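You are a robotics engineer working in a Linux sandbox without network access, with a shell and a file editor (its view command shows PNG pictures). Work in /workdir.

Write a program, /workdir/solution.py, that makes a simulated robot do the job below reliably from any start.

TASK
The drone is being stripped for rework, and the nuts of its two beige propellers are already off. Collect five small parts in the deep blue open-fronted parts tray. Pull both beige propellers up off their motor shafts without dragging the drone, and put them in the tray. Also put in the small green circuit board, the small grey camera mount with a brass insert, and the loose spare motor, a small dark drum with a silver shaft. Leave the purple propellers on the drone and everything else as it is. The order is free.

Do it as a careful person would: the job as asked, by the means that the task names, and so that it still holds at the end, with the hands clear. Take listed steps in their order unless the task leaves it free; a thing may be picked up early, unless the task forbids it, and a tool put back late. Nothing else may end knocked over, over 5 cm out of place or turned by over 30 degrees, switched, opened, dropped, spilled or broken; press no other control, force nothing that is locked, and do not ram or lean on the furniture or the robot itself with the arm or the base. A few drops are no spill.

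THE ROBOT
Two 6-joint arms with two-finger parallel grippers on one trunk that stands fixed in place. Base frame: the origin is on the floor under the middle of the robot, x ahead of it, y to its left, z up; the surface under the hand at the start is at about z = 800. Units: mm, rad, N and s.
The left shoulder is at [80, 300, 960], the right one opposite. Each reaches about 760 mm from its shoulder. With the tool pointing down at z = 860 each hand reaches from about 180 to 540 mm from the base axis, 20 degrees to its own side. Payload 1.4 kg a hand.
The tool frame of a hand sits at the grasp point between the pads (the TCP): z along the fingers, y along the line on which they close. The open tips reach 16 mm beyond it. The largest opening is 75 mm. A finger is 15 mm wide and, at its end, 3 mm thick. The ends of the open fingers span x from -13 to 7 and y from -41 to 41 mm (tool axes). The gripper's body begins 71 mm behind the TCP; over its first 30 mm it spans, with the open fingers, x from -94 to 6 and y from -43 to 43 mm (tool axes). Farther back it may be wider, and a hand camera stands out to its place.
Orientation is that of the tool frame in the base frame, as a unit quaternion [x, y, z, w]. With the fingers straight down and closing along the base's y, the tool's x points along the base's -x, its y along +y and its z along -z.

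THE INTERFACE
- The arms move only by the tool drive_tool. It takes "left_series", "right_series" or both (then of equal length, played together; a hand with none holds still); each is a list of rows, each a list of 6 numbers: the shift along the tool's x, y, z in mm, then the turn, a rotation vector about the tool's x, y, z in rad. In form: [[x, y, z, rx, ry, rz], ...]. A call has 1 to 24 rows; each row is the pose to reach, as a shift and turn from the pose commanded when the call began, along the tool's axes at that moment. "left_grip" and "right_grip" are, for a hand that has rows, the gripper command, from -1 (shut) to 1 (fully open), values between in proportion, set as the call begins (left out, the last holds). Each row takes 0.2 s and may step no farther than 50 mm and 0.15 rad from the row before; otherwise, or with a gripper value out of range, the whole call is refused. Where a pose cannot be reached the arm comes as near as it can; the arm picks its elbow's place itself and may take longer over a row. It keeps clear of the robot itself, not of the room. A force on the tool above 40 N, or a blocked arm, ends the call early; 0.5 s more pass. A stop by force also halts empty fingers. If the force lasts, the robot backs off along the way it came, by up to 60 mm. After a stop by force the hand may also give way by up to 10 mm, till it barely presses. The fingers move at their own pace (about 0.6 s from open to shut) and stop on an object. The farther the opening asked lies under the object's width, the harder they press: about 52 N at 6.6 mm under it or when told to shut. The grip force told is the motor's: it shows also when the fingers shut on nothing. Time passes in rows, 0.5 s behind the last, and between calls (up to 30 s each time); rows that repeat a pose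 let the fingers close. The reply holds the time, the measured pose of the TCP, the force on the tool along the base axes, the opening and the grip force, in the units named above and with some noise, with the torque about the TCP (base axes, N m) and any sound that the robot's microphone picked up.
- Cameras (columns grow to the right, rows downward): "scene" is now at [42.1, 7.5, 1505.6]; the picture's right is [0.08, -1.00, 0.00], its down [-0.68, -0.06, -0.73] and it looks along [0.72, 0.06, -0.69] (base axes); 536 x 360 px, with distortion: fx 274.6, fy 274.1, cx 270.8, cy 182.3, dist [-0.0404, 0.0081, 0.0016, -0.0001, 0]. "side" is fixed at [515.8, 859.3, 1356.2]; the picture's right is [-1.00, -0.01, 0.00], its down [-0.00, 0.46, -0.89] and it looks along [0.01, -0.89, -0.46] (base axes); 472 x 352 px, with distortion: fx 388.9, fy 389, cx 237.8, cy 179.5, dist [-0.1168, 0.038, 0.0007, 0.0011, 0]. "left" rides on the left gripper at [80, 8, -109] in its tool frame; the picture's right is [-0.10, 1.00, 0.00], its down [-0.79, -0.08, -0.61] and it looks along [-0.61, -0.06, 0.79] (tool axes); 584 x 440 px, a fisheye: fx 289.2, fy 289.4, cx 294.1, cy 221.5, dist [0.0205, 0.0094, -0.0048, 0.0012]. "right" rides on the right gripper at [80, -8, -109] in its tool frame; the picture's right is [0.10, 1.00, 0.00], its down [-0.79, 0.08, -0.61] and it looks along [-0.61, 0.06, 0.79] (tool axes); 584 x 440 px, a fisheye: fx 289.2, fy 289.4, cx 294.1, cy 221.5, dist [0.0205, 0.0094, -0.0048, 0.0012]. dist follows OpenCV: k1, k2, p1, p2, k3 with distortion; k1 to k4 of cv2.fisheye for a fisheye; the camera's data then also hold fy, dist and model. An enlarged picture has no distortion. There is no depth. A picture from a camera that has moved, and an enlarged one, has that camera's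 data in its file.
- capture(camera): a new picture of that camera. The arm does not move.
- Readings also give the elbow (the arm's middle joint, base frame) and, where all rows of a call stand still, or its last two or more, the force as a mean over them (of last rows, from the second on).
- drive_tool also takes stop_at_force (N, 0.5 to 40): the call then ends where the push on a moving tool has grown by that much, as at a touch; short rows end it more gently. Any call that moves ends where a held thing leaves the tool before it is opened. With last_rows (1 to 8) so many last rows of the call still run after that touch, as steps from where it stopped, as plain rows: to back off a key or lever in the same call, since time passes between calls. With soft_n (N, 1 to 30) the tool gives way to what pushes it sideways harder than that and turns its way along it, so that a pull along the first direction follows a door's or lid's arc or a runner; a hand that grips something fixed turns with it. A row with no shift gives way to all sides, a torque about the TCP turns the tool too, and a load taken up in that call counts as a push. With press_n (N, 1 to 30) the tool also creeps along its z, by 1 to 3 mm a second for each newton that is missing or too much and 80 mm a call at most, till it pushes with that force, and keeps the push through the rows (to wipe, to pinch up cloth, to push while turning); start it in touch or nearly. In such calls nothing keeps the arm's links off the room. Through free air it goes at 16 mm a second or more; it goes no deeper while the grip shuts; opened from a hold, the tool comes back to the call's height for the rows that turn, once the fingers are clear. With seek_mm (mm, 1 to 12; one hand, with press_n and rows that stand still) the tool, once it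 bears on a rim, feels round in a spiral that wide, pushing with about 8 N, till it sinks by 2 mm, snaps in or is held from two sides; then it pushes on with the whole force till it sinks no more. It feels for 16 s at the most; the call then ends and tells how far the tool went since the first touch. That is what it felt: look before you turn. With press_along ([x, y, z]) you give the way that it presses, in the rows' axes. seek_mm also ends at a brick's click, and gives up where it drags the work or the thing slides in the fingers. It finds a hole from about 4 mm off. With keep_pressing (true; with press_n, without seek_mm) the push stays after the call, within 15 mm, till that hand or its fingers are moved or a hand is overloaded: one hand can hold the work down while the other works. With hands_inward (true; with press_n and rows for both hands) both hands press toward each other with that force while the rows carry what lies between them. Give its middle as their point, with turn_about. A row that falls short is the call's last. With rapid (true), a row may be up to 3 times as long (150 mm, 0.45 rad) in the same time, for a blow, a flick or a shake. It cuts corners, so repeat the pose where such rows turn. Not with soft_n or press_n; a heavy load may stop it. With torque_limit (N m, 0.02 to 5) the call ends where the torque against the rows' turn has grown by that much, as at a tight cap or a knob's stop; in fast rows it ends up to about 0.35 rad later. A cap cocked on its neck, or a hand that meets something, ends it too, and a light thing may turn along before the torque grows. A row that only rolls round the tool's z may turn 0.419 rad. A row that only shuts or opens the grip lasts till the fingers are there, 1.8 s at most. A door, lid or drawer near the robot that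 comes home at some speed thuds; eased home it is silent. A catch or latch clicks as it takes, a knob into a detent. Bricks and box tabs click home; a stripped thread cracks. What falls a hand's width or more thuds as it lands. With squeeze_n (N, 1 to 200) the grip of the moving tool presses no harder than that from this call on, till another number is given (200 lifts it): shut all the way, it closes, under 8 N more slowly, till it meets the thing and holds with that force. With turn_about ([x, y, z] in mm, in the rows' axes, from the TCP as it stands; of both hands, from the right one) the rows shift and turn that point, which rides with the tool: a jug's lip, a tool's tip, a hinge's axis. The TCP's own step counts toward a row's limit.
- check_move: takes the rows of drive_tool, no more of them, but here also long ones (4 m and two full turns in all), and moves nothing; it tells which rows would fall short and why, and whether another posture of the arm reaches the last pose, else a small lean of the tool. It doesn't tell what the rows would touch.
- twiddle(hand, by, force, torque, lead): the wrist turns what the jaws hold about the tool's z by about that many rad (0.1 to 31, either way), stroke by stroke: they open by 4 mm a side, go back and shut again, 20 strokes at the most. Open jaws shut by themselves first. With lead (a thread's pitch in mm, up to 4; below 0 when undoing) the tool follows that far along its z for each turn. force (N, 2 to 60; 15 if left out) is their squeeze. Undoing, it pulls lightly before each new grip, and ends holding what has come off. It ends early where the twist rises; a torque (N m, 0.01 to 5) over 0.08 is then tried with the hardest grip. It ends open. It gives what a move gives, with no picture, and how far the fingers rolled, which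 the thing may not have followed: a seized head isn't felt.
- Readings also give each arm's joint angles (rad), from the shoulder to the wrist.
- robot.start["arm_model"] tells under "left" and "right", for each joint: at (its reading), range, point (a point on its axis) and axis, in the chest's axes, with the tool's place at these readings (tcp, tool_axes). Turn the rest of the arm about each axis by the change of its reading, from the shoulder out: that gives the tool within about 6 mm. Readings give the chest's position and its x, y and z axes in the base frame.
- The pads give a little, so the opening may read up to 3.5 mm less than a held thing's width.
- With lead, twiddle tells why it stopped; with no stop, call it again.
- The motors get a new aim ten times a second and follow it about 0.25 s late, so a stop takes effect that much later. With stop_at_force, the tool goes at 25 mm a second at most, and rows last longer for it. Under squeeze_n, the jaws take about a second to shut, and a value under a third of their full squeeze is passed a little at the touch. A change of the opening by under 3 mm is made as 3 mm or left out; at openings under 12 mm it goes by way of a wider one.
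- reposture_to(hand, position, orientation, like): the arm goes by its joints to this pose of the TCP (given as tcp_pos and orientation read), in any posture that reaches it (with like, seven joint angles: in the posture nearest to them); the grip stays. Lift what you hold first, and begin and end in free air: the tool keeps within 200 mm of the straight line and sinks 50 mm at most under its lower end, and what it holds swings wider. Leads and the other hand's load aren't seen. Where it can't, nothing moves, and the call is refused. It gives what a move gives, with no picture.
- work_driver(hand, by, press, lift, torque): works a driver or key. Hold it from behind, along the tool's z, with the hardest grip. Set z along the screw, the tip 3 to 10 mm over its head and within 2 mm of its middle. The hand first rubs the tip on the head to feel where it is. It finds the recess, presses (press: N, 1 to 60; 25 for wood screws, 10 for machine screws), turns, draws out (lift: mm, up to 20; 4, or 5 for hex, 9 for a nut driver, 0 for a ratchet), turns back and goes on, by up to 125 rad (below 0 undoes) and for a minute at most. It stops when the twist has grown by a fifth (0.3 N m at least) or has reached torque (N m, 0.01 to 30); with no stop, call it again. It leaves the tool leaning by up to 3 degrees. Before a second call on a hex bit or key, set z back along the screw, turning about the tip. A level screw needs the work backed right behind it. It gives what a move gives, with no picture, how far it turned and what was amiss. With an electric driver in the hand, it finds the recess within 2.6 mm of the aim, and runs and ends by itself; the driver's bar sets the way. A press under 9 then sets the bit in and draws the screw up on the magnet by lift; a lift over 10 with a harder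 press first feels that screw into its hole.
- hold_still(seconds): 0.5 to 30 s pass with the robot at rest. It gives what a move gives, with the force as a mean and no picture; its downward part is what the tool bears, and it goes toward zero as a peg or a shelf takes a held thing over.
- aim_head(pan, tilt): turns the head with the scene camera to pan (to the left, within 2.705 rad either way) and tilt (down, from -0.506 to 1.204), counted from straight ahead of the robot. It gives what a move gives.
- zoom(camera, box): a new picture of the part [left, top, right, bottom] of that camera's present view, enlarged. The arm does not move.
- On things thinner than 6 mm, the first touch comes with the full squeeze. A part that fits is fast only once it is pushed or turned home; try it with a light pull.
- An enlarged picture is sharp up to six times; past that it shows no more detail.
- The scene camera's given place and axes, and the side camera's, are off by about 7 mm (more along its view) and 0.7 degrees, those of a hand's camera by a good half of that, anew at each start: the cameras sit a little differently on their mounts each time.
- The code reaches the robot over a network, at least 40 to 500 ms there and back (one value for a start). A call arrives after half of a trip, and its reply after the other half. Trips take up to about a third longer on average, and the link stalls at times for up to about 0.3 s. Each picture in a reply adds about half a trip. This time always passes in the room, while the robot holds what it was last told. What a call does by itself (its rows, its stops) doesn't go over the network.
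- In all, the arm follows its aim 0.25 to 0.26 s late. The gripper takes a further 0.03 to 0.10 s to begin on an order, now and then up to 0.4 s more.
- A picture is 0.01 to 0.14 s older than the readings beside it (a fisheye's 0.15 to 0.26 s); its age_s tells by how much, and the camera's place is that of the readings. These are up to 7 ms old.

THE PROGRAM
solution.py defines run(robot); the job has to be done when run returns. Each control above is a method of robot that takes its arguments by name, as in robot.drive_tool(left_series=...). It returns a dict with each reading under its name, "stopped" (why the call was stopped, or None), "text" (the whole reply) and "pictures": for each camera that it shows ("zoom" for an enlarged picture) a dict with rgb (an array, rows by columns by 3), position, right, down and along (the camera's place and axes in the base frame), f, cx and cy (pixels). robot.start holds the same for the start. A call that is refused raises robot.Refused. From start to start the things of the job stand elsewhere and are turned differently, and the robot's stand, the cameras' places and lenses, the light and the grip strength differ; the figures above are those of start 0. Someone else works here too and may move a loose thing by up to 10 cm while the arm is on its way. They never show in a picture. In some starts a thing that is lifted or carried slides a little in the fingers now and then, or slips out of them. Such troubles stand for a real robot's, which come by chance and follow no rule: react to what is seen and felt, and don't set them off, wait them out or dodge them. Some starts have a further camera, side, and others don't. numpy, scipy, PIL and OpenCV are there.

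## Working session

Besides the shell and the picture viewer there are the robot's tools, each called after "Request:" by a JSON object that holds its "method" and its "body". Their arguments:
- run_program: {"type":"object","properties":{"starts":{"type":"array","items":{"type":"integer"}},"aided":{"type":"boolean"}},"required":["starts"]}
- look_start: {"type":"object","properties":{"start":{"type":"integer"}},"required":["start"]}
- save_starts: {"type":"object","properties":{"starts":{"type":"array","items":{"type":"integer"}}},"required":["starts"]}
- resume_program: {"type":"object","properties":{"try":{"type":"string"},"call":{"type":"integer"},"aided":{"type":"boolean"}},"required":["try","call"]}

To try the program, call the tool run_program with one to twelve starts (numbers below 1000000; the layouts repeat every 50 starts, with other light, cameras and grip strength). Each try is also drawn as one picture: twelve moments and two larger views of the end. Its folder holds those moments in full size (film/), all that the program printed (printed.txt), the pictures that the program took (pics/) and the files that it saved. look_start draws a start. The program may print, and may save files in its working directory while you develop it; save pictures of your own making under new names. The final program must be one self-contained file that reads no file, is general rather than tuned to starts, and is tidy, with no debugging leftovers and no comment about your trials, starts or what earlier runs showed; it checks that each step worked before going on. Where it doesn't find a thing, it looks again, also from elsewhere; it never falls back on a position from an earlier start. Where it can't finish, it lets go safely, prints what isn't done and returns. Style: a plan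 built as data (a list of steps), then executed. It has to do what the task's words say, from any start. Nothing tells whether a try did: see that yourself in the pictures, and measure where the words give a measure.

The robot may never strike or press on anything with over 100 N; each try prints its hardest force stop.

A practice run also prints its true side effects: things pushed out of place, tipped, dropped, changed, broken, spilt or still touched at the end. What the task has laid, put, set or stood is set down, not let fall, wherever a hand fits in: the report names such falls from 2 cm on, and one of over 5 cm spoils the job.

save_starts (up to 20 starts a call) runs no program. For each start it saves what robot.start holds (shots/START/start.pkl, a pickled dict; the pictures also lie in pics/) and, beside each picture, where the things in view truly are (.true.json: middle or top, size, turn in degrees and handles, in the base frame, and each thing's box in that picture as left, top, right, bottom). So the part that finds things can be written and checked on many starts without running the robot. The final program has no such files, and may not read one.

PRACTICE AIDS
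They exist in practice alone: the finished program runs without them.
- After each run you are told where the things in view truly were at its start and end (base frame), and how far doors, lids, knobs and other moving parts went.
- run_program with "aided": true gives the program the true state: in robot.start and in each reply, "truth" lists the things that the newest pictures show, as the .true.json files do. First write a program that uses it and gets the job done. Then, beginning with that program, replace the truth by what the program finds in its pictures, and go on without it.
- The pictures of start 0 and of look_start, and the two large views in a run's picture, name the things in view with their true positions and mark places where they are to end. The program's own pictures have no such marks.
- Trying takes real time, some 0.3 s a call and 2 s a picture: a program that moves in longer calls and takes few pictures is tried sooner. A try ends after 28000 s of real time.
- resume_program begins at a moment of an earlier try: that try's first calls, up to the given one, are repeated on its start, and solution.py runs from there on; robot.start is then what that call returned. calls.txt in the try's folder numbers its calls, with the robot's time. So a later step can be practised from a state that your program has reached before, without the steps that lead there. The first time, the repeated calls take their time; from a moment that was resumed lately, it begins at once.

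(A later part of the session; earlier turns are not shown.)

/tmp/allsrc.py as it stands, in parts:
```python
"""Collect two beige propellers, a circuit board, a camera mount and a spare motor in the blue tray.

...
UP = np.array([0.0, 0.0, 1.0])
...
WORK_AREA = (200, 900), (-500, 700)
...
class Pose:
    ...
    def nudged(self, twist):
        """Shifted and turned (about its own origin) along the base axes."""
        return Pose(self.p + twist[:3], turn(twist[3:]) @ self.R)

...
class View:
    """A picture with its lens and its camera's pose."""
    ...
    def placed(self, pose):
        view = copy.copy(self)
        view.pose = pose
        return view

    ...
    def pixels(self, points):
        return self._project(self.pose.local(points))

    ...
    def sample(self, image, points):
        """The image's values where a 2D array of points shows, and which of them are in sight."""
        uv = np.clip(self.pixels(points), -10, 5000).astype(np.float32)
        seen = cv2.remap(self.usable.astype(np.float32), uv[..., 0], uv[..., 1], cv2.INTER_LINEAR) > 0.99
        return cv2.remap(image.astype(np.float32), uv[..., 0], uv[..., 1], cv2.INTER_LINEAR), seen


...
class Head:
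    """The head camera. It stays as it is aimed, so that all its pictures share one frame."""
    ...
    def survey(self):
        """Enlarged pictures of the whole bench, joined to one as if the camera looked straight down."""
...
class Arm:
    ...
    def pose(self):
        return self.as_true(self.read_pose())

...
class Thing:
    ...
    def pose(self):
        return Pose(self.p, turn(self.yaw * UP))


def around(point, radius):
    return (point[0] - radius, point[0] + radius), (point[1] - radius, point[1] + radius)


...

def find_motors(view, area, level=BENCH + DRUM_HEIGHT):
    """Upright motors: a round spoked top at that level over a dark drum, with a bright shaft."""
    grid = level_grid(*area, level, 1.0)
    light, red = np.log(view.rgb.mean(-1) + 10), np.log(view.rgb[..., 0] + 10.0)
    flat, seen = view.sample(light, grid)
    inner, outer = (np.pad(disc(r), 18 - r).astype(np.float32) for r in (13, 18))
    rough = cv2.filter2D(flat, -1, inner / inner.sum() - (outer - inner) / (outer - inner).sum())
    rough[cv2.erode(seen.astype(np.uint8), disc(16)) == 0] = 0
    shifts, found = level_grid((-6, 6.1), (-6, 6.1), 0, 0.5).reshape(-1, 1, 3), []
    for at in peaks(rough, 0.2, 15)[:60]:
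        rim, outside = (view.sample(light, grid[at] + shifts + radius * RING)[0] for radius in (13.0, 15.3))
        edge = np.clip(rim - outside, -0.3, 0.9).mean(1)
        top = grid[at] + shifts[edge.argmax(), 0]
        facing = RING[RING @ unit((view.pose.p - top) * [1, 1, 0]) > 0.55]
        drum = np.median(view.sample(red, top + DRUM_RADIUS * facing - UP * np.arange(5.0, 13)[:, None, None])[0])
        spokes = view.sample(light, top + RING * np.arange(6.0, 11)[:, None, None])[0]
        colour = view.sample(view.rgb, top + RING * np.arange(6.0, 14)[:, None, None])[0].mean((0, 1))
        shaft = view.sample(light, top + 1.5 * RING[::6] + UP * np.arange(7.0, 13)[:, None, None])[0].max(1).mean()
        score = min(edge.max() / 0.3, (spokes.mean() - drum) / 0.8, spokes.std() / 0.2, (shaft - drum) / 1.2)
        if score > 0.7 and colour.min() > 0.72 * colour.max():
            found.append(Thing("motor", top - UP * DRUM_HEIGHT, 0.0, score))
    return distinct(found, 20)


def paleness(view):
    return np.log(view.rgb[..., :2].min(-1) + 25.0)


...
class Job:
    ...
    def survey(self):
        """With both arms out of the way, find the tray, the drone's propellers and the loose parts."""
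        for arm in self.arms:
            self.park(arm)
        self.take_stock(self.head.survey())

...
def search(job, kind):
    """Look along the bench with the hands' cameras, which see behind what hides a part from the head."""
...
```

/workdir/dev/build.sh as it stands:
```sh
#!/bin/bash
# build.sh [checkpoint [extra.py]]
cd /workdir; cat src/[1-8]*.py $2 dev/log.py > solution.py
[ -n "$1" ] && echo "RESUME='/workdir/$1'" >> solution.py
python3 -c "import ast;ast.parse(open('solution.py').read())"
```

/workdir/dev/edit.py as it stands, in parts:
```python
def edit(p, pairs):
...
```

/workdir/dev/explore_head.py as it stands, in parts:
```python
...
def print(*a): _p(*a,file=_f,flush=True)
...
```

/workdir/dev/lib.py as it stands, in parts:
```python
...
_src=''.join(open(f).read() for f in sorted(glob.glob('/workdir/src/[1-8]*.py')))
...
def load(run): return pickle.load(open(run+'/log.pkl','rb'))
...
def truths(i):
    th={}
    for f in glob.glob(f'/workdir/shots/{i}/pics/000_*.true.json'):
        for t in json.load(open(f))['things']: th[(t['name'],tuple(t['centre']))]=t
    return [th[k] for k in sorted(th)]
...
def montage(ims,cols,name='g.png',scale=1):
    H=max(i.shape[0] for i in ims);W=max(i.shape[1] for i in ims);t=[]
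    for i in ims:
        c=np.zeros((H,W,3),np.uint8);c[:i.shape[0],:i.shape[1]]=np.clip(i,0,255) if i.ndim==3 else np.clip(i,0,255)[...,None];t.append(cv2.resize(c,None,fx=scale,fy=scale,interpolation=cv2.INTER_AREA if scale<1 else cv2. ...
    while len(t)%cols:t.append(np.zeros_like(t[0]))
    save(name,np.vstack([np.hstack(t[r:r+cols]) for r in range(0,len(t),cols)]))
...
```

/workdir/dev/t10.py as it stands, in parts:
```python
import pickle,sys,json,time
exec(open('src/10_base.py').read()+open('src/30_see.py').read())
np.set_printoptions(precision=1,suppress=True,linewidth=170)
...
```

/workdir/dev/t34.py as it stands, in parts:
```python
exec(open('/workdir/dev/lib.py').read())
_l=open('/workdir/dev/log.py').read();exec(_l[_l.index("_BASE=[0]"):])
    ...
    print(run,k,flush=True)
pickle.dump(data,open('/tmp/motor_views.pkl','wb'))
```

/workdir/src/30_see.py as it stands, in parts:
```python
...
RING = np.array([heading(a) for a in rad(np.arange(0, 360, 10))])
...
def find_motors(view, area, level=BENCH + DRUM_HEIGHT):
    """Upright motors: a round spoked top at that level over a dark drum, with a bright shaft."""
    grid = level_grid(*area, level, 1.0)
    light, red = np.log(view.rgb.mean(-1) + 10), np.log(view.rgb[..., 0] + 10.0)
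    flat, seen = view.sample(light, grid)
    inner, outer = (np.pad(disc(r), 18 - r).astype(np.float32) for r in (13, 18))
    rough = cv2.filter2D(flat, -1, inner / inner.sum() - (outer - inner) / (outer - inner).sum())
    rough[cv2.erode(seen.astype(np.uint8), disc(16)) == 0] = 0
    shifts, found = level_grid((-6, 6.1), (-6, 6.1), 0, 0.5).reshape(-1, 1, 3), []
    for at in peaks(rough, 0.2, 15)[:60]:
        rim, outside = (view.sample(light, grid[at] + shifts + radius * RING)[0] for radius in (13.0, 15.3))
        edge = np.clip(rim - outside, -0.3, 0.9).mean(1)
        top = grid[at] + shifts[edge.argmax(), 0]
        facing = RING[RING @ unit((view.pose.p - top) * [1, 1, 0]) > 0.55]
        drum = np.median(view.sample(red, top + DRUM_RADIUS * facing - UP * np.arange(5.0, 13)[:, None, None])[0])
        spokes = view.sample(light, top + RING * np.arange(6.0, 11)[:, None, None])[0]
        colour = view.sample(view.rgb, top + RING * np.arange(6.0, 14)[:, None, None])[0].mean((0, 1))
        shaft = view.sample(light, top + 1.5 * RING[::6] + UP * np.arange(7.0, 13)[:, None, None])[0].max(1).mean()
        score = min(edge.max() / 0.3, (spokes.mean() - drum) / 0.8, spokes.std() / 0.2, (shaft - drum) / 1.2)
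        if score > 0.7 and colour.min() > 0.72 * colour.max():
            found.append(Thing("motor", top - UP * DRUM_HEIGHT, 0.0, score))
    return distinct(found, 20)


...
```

```bash
cd /workdir && cat > dev/t35.py <<'E'
exec(open('/workdir/dev/lib.py').read())
src=_src[_src.index('def find_motors'):_src.index('def paleness')].replace("        if score > 0.7 and","        CR.append((top,np.array([edge.max()/.3,(spokes.mean()-drum)/.8,spokes.std()/.2,(shaft-drum)/1.2,colour.min()/colour.max()])))\n        if score > 0.7 and")
exec(src);ims=[];np.set_printoptions(precision=2)
for run,n,pic,(p,R),m in pickle.load(open('/tmp/motor_views.pkl','rb')):
    v=View(pic).placed(Pose(p,R));CR=[];find_motors(v,around(m,160))
    tr=[c for t,c in CR if np.linalg.norm(t[:2]-m[:2])<6];fa=[(c[:3].min(),t,c) for t,c in CR if np.linalg.norm(t[:2]-m[:2])>15 and c[4]>.72 and t[0]<m[0]+60]
    f=max(fa,key=lambda a:a[0],default=None)
    bad=not tr or tr[0][:4].min()<1.2
    if (tr and bad) or (f and f[0]>.8): print(run[5:],n,round(np.linalg.norm(p-m)),'true',tr[0] if tr else None,'false',f and f[0]>.6 and ((f[1]-m)[:2].astype(int),f[2]))
    if tr and bad:
        u,w=v.pixels(m+15*UP).astype(int);ims.append(cv2.resize(np.pad(v.rgb,((50,50),(50,50),(0,0)))[w:w+100,u:u+100],None,fx=2,fy=2,interpolation=cv2.INTER_CUBIC))
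montage(ims,8)
E
time python3 dev/t35.py
```

```text
024_start1 22 175 true [2.63 1.85 2.39 2.22 0.84] false (array([-84, -40]), array([1.55, 6.14, 1.34, 4.23, 0.96], dtype=float32))
024_start1 50 267 true None false (array([-91, -44]), array([1.06, 1.38, 1.01, 0.92, 0.94], dtype=float32))
024_start1 53 233 true None false (array([-147,  -61]), array([1.16, 1.58, 1.34, 1.19, 0.96], dtype=float32))
024_start1 59 289 true None false (array([-147,  -74]), array([1.05, 1.01, 1.56, 0.54, 0.94], dtype=float32))
024_start11 19 222 true [2.52 2.09 1.97 1.83 0.96] false (array([-67,  -7]), array([0.91, 5.13, 2.78, 2.94, 0.99], dtype=float32))
024_start11 22 183 true [2.46 2.1  2.27 2.11 0.95] false (array([-79,  15]), array([1.21, 5.65, 1.03, 3.84, 0.99], dtype=float32))
024_start11 48 272 true None false (array([-79,  -4]), array([1.04, 1.36, 1.01, 0.9 , 0.99], dtype=float32))
024_start11 51 234 true None false (array([-88,   8]), array([1.1 , 1.41, 1.02, 0.88, 0.98], dtype=float32))
024_start16 20 211 true [2.64 1.89 2.54 1.9  0.98] false (array([  0, -61]), array([1.04, 1.21, 1.14, 0.73, 0.97], dtype=float32))
024_start16 23 173 true [2.7  2.26 2.59 2.06 0.96] false (array([ 10, -49]), array([1.04, 1.37, 0.94, 0.84, 0.97], dtype=float32))
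024_start16 53 238 true None false (array([  2, -72]), array([1.04, 1.39, 1.34, 0.95, 0.95], dtype=float32))
024_start16 56 200 true None false (array([  0, -77]), array([1.14, 1.49, 1.41, 0.94, 0.95], dtype=float32))
024_start16 66 219 true None false (array([-27,  38]), array([1.25, 1.45, 1.35, 1.02, 0.93], dtype=float32))
024_start16 85 259 true None false (array([-40,  64]), array([1.16, 1.78, 1.18, 1.15, 0.96], dtype=float32))
024_start3 19 233 true [2.86 1.57 1.74 1.44 0.95] false (array([-34, 104]), array([0.93, 1.8 , 2.17, 1.54, 0.81], dtype=float32))
024_start3 22 185 true [2.43 1.76 2.56 1.72 0.95] false (array([-30, 116]), array([1.1 , 1.74, 1.34, 1.27, 0.96], dtype=float32))
024_start3 49 276 true None false (array([   8, -132]), array([1.18, 1.51, 1.04, 0.93, 0.94], dtype=float32))
024_start3 52 238 true None false (array([   8, -134]), array([1.14, 1.42, 1.19, 0.84, 0.94], dtype=float32))
024_start4 23 169 true [2.33 1.93 2.05 1.93 0.94] false (array([-95, -67]), array([1.6 , 1.39, 1.21, 1.04, 0.94], dtype=float32))
024_start4 57 215 true None false (array([-94, -84]), array([1.31, 1.41, 1.3 , 0.8 , 0.94], dtype=float32))
024_start4 60 189 true None false (array([-114, -119]), array([1.3 , 1.1 , 1.35, 0.72, 0.94], dtype=float32))
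024_start4 85 232 true None false (array([-108, -151]), array([1.25, 1.49, 0.98, 0.95, 0.87], dtype=float32))
024_start5 20 229 true [2.38 1.05 2.86 1.64 0.97] false (array([-70,  44]), array([1.2 , 0.76, 2.01, 0.61, 0.77], dtype=float32))
024_start5 23 178 true [2.22 1.04 3.56 1.81 0.96] false False
024_start5 43 227 true None false (array([ -4, -74]), array([2.81, 1.38, 2.84, 1.46, 0.96], dtype=float32))
024_start5 46 176 true None false (array([ -4, -73]), array([2.1 , 1.54, 3.8 , 2.15, 0.97], dtype=float32))
024_start5 88 249 true None false (array([ -36, -100]), array([1.19, 1.33, 0.98, 0.93, 0.99], dtype=float32))
024_start6 20 223 true [2.56 0.26 2.47 0.84 0.94] false (array([  29, -110]), array([1.26, 1.36, 1.01, 0.96, 0.96], dtype=float32))
024_start6 35 228 true [2.28 0.75 2.32 1.01 0.98] false (array([  10, -110]), array([1.3 , 1.1 , 1.36, 0.93, 0.96], dtype=float32))
024_start6 49 227 true [2.44 0.85 2.3  1.12 1.  ] false (array([  10, -110]), array([1.33, 1.01, 1.22, 0.85, 0.96], dtype=float32))
024_start6 63 227 true [2.66 0.87 2.37 1.35 0.95] false (array([  10, -110]), array([1.32, 1.09, 1.14, 0.89, 0.96], dtype=float32))
024_start6 77 228 true [2.43 0.86 2.34 1.15 0.98] false (array([  10, -110]), array([1.31, 1.09, 1.29, 0.92, 0.97], dtype=float32))
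024_start6 90 207 true None false (array([ -5, -61]), array([1.23, 5.19, 1.99, 3.97, 0.74], dtype=float32))
025_start13 161 267 true [1.97 2.31 2.72 2.18 0.97] false (array([-153,  -17]), array([1.35, 1.04, 2.43, 0.94, 0.98], dtype=float32))
025_start13 167 280 true [2.06 2.28 2.6  2.24 0.97] false (array([-120,  -93]), array([0.81, 1.1 , 3.41, 1.21, 0.82], dtype=float32))
025_start19 29 243 true [2.52 1.83 3.13 2.28 0.95] false (array([-68, -62]), array([0.9 , 1.24, 1.77, 0.78, 0.97], dtype=float32))
025_start19 31 208 true [2.27 2.09 2.66 2.39 0.96] false (array([-58, -55]), array([1.05, 0.83, 2.39, 0.13, 0.96], dtype=float32))
025_start21 61 149 true [1.82 1.11 3.05 1.53 0.98] false False
025_start21 79 285 true [2.46 2.44 1.72 2.08 0.96] false (array([ 49, 111]), array([0.81, 0.96, 2.46, 0.85, 0.87], dtype=float32))
025_start21 81 244 true [2.49 2.53 1.91 2.13 0.96] false (array([ 48, 111]), array([0.82, 0.97, 2.48, 0.52, 0.87], dtype=float32))
025_start21 86 245 true None false (array([-103,   21]), array([1.  , 1.35, 1.15, 1.16, 0.99], dtype=float32))
025_start3 259 258 true None false (array([-109,  131]), array([0.81, 2.6 , 2.09, 2.01, 0.82], dtype=float32))
025_start5 81 251 true [2.14 1.81 3.33 2.07 0.97] false (array([-65, -81]), array([0.89, 1.03, 3.13, 0.27, 0.78], dtype=float32))
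025_start5 83 215 true [1.92 2.16 3.52 2.08 0.97] false (array([-69, -83]), array([0.88, 1.04, 3.19, 0.09, 0.77], dtype=float32))
025_start5 88 218 true [1.92 2.04 3.38 1.99 0.97] false (array([-28, -46]), array([0.89, 1.17, 2.97, 0.17, 0.92], dtype=float32))
025_start6 82 279 true None false (array([  -6, -123]), array([1.1 , 1.75, 1.15, 1.19, 0.94], dtype=float32))
025_start6 94 269 true None false (array([  -9, -124]), array([1.22, 1.86, 1.11, 1.22, 0.94], dtype=float32))
025_start6 96 267 true None false (array([ -10, -124]), array([1.26, 1.84, 1.06, 1.18, 0.94], dtype=float32))
025_start6 103 252 true None false (array([ -16, -125]), array([1.53, 1.7 , 1.15, 1.18, 0.94], dtype=float32))
025_start6 108 275 true None false (array([ -10, -124]), array([1.21, 1.82, 1.03, 1.16, 0.94], dtype=float32))
025_start6 110 283 true None false (array([ -10, -124]), array([1.18, 1.86, 1.04, 1.2 , 0.94], dtype=float32))
025_start7 82 253 true None false (array([ -38, -153]), array([1.17, 1.44, 1.19, 0.83, 0.95], dtype=float32))
025_start7 94 242 true None false (array([ -38, -153]), array([1.2 , 1.4 , 1.19, 0.81, 0.95], dtype=float32))
026_start19 29 244 true [2.55 1.76 3.36 2.19 0.96] false (array([-68, -60]), array([0.96, 1.19, 1.83, 0.66, 0.97], dtype=float32))
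026_start19 31 207 true [2.32 2.11 2.53 2.38 0.96] false (array([-58, -51]), array([1.21, 0.83, 2.38, 0.14, 0.96], dtype=float32))
026_start4 38 245 true [2.06 1.87 2.7  2.04 0.95] false (array([-62, -81]), array([1.01, 1.26, 2.04, 0.78, 0.94], dtype=float32))
026_start7 83 251 true None false (array([ -38, -155]), array([1.16, 1.47, 1.1 , 0.92, 0.96], dtype=float32))
026_start7 165 249 true None false (array([ -42, -157]), array([1.19, 1.5 , 1.11, 0.91, 0.95], dtype=float32))
026_start7 184 249 true None false (array([ -42, -157]), array([1.24, 1.5 , 1.07, 0.91, 0.95], dtype=float32))
real	0m12.111s
user	0m11.743s
sys	0m0.572s
```

View /workdir/view/g.png

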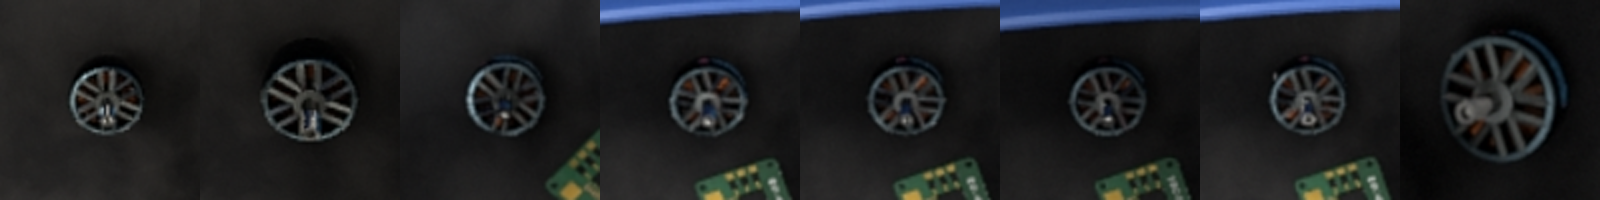

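```bash
cd /workdir && cat > dev/t36.py <<'E'
exec(open('/workdir/dev/lib.py').read())
import os,re
out=[]
for run in sorted(glob.glob('runs/012*')+glob.glob('runs/02[456]*')):
    if not os.path.exists(run+'/log.pkl'): continue
    st,log=load(run)
    k=[n for n,(nm,kw,o) in enumerate(log) if nm=='aim_head'][0]
    it=iter(log[k:])
    class R:
        def __getattr__(s,name):
            def f(**kw):
                nm,_,o=next(it);assert nm==name,(nm,name);return o
            return f
    try: v=Head(R(),0,0).survey()
    except AssertionError as e: print(run,e);continue
    m=re.search(r'seat \d \[(.*?)\]',open(run+'/out.txt').read())
    if m: v=v.placed(v.pose.nudged(np.array(m[1].split(),float)/[1,1,1,57,57,57]))
    d=dict(v.__dict__);d['pose']=(v.pose.p,v.pose.R);out.append((run,d))
pickle.dump(out,open('/tmp/surveys.pkl','wb'));print(len(out))
E
time python3 dev/t36.py
cat > dev/t37.py <<'E'
exec(open('/workdir/dev/lib.py').read())
src=_src[_src.index('def find_motors'):_src.index('def paleness')].replace("        if score > 0.7 and","        CR.append((top,np.array([edge.max()/.3,(spokes.mean()-drum)/.8,spokes.std()/.2,(shaft-drum)/1.2,colour.min()/colour.max()]),score))\n        if score > 0.7 and")
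exec(src);np.set_printoptions(precision=2)
for run,d in pickle.load(open('/tmp/surveys.pkl','rb')):
    v=View.__new__(View);v.__dict__=d;v.pose=Pose(*d['pose']);CR=[]
    i=int(run.split('start')[1]);T=truths(i);b=[t for t in T if t['name']=='propeller' and t['size'][:2]==[102.0,114.0]][0]['centre']
    m=[t['centre'] for t in T if t['name'].startswith('spare motor')]
    find_motors(v,WORK_AREA);CR=sorted([c for c in CR if c[0][0]<b[0]-40 and c[1][4]>.72],key=lambda c:-c[2])
    print(run[5:],m[:1],*[(c[0][:2].astype(int).tolist(),c[1][:4].astype(float).round(2).tolist()) for c in CR[:2] if c[2]>.5])
E
python3 dev/t37.py
```

```text
37
012_start1 [[542.0, 21.0, 802.0]] ([554, 30], [2.76, 1.76, 3.78, 2.05]) ([463, 0], [1.2, 1.39, 1.33, 0.99])
012_start13 [[609.0, -28.0, 811.0]] ([589, -30], [2.0, 2.0, 3.67, 2.15]) ([444, 267], [1.12, 1.68, 1.4, 1.29])
012_start16 [[454.0, -119.0, 802.0]] ([462, -113], [2.68, 2.32, 2.52, 2.1]) ([458, -186], [1.29, 1.38, 1.14, 0.96])
012_start19 [[547.0, -127.0, 802.0]] ([540, -126], [2.46, 2.33, 2.84, 2.26]) ([451, -221], [1.24, 0.84, 1.06, 0.61])
012_start21 [[424.0, 144.0, 802.0]] ([441, 139], [2.7, 1.95, 3.11, 1.97]) ([517, 10], [1.31, 1.61, 1.17, 1.09])
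012_start25 [[646.0, 84.0, 802.0]] ([645, 89], [2.38, 2.5, 2.89, 2.27]) ([547, 30], [1.22, 1.63, 1.25, 1.05])
012_start26 [[465.0, 1.0, 802.0]] ([458, -3], [2.76, 1.75, 3.47, 1.91]) ([531, -6], [1.21, 1.69, 1.32, 1.21])
012_start7 [[567.0, 111.0, 802.0]] ([563, 113], [2.61, 2.34, 3.2, 2.31]) ([520, -66], [1.15, 1.57, 1.02, 1.09])
024_start1 [[542.0, 21.0, 802.0]] ([539, 14], [2.56, 1.68, 3.65, 1.96]) ([450, -15], [1.2, 1.39, 1.26, 0.98])
024_start11 [[594.0, 107.0, 802.0]] ([585, 100], [2.59, 2.03, 3.89, 2.24]) ([496, 112], [1.24, 1.57, 1.4, 1.12])
024_start16 [[454.0, -119.0, 802.0]] ([463, -111], [2.76, 2.35, 2.43, 2.14]) ([459, -184], [1.29, 1.39, 1.1, 0.96])
024_start3 [[476.0, 215.0, 802.0]] ([475, 227], [2.81, 2.31, 2.16, 2.03]) ([452, 328], [1.08, 1.85, 2.17, 1.65])
024_start4 [[528.0, -114.0, 811.0]] ([535, -104], [2.88, 2.54, 2.14, 2.13]) ([440, -200], [1.14, 1.59, 1.18, 0.89])
024_start5 [[474.0, 34.0, 802.0]] ([472, 32], [2.51, 1.65, 2.77, 1.84]) ([513, -156], [1.13, 1.51, 1.13, 0.93])
024_start6 [[457.0, 62.0, 802.0]] ([454, 47], [2.59, 2.28, 1.99, 2.07]) ([452, -74], [1.17, 1.73, 1.09, 1.04])
025_start1 [[542.0, 21.0, 802.0]] ([539, 16], [2.46, 1.63, 3.71, 1.97]) ([450, -14], [1.19, 1.37, 1.32, 0.98])
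025_start12 [[350.0, -56.0, 802.0]] ([352, -58], [2.63, 1.41, 3.06, 1.66]) ([369, -118], [1.2, 1.62, 1.27, 1.04])
025_start13 [[609.0, -28.0, 811.0]] ([609, -32], [2.61, 2.1, 3.83, 2.22]) ([444, -17], [1.2, 1.57, 1.16, 1.12])
025_start16 [[454.0, -119.0, 802.0]] ([462, -108], [2.74, 2.44, 2.37, 2.17]) ([458, -181], [1.27, 1.4, 1.13, 0.97])
025_start19 [[547.0, -127.0, 802.0]] ([544, -128], [2.49, 2.34, 2.83, 2.24]) ([469, -209], [1.18, 1.56, 1.01, 1.12])
025_start21 [[424.0, 144.0, 802.0]] ([429, 138], [2.65, 1.92, 3.14, 1.96]) ([504, 9], [1.31, 1.62, 1.13, 1.11])
025_start3 [[476.0, 215.0, 802.0]] ([472, 223], [2.72, 2.28, 2.14, 2.1]) ([449, 324], [1.08, 1.75, 2.19, 1.59])
025_start5 [[474.0, 34.0, 802.0]] ([472, 32], [2.49, 1.66, 2.81, 1.84]) ([513, -156], [1.16, 1.52, 1.11, 0.93])
025_start6 [[457.0, 62.0, 802.0]] ([454, 47], [2.55, 2.26, 2.0, 2.06]) ([453, -75], [1.18, 1.74, 1.1, 1.02])
025_start7 [[567.0, 111.0, 802.0]] ([568, 113], [2.73, 2.32, 3.24, 2.3]) ([525, -68], [1.17, 1.58, 1.04, 1.1])
026_start0 [[594.0, 6.0, 802.0]] ([589, 0], [2.42, 2.2, 3.61, 2.21]) ([340, -479], [0.76, 1.49, 2.66, 1.13])
026_start1 [[542.0, 21.0, 802.0]] ([539, 12], [2.4, 1.68, 3.93, 2.04]) ([451, -18], [1.18, 1.38, 1.26, 0.99])
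026_start11 [[594.0, 107.0, 802.0]] ([590, 104], [2.6, 1.99, 3.91, 2.18]) ([500, 115], [1.25, 1.54, 1.42, 1.11])
026_start13 [[609.0, -28.0, 811.0]] ([610, -31], [2.58, 2.06, 3.7, 2.13]) ([444, -17], [1.2, 1.54, 1.15, 1.1])
026_start19 [[547.0, -127.0, 802.0]] ([544, -127], [2.43, 2.38, 2.9, 2.29]) ([241, 565], [0.89, 0.58, 1.15, 0.6])
026_start2 [[427.0, 141.0, 802.0]] ([427, 147], [2.79, 1.23, 2.95, 1.61]) ([355, 94], [1.18, 1.43, 1.2, 1.02])
026_start21 [[424.0, 144.0, 802.0]] ([430, 140], [2.67, 1.79, 3.13, 1.84]) ([505, 12], [1.31, 1.62, 1.19, 1.11])
026_start3 [[476.0, 215.0, 802.0]] ([476, 221], [2.69, 2.29, 2.17, 2.1]) ([453, 322], [1.09, 1.61, 2.19, 1.5])
026_start4 [[528.0, -114.0, 811.0]] ([534, -104], [2.88, 2.52, 2.14, 2.12]) ([440, -200], [1.14, 1.58, 1.17, 0.9])
026_start5 [[474.0, 34.0, 802.0]] ([472, 33], [2.53, 1.7, 2.79, 1.78]) ([513, -155], [1.14, 1.52, 1.02, 0.96])
026_start6 [[457.0, 62.0, 802.0]] ([454, 47], [2.59, 2.28, 2.0, 2.07]) ([452, -74], [1.17, 1.73, 1.08, 1.03])
026_start7 [[567.0, 111.0, 802.0]] ([569, 113], [2.68, 2.33, 3.2, 2.27]) ([520, -50], [1.22, 1.64, 1.02, 1.14])
real	1m2.456s
user	0m59.511s
sys	0m6.704s
```

```bash
cd /workdir && python3 - <<'E'
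exec(open('/workdir/dev/edit.py').read())
edit('src/30_see.py',[
("        spokes = view.sample(light, top + RING * np.arange(6.0, 11)","        dark = min(drum, np.median(outside[edge.argmax()]))\n        spokes = view.sample(light, top + RING * np.arange(6.0, 11)"),
("score = min(edge.max() / 0.3, (spokes.mean() - drum) / 0.8, spokes.std() / 0.2, (shaft - drum) / 1.2)","score = min(edge.max() / 0.45, (spokes.mean() - dark) / 0.5, spokes.std() / 0.27, (shaft - dark) / 0.8)"),
])
E
cat > dev/t38.py <<'E'
exec(open('/workdir/dev/lib.py').read())
tr=[];fa=[]
for run,n,pic,(p,R),m in pickle.load(open('/tmp/motor_views.pkl','rb')):
    for t in find_motors(View(pic).placed(Pose(p,R)),around(m,160)):
        if t.p[0]<m[0]+60: (tr if np.linalg.norm(t.p-m)<8 else fa).append((round(float(t.score),2),run[5:],n))
print(len(tr),sorted(tr)[:8]);print(sorted(fa)[-12:])
tr=[];fa=[]
for run,d in pickle.load(open('/tmp/surveys.pkl','rb')):
    v=View.__new__(View);v.__dict__=d;v.pose=Pose(*d['pose'])
    T=truths(int(run.split('start')[1]));b=[t for t in T if t['name']=='propeller' and t['size'][:2]==[102.0,114.0]][0]['centre']
    F=[t for t in find_motors(v,WORK_AREA) if t.p[0]<b[0]-40];tr.append(round(float(F[0].score),2));fa+=[round(float(t.score),2) for t in F[1:]]
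print(sorted(tr)[:8],sorted(fa)[-8:])
E
python3 dev/t38.py; dev/build.sh
```

```text
41 [(1.0, '026_start13', 41), (1.06, '026_start13', 39), (1.07, '025_start19', 84), (1.07, '025_start21', 91), (1.18, '026_start4', 40), (1.2, '024_start6', 35), (1.21, '025_start21', 61), (1.24, '025_start21', 93)]
[(0.85, '025_start6', 103), (0.87, '024_start4', 57), (0.87, '024_start4', 60), (0.87, '024_start6', 35), (0.87, '024_start6', 77), (0.89, '024_start4', 23), (0.89, '024_start6', 49), (0.9, '025_start13', 31), (0.9, '025_start13', 161), (0.99, '024_start1', 22), (1.4, '024_start5', 46), (1.87, '024_start5', 43)]
[1.33, 1.48, 1.48, 1.48, 1.59, 1.59, 1.59, 1.59] [0.82, 0.82, 0.84, 0.84, 0.84, 0.84, 0.87, 0.88]
```

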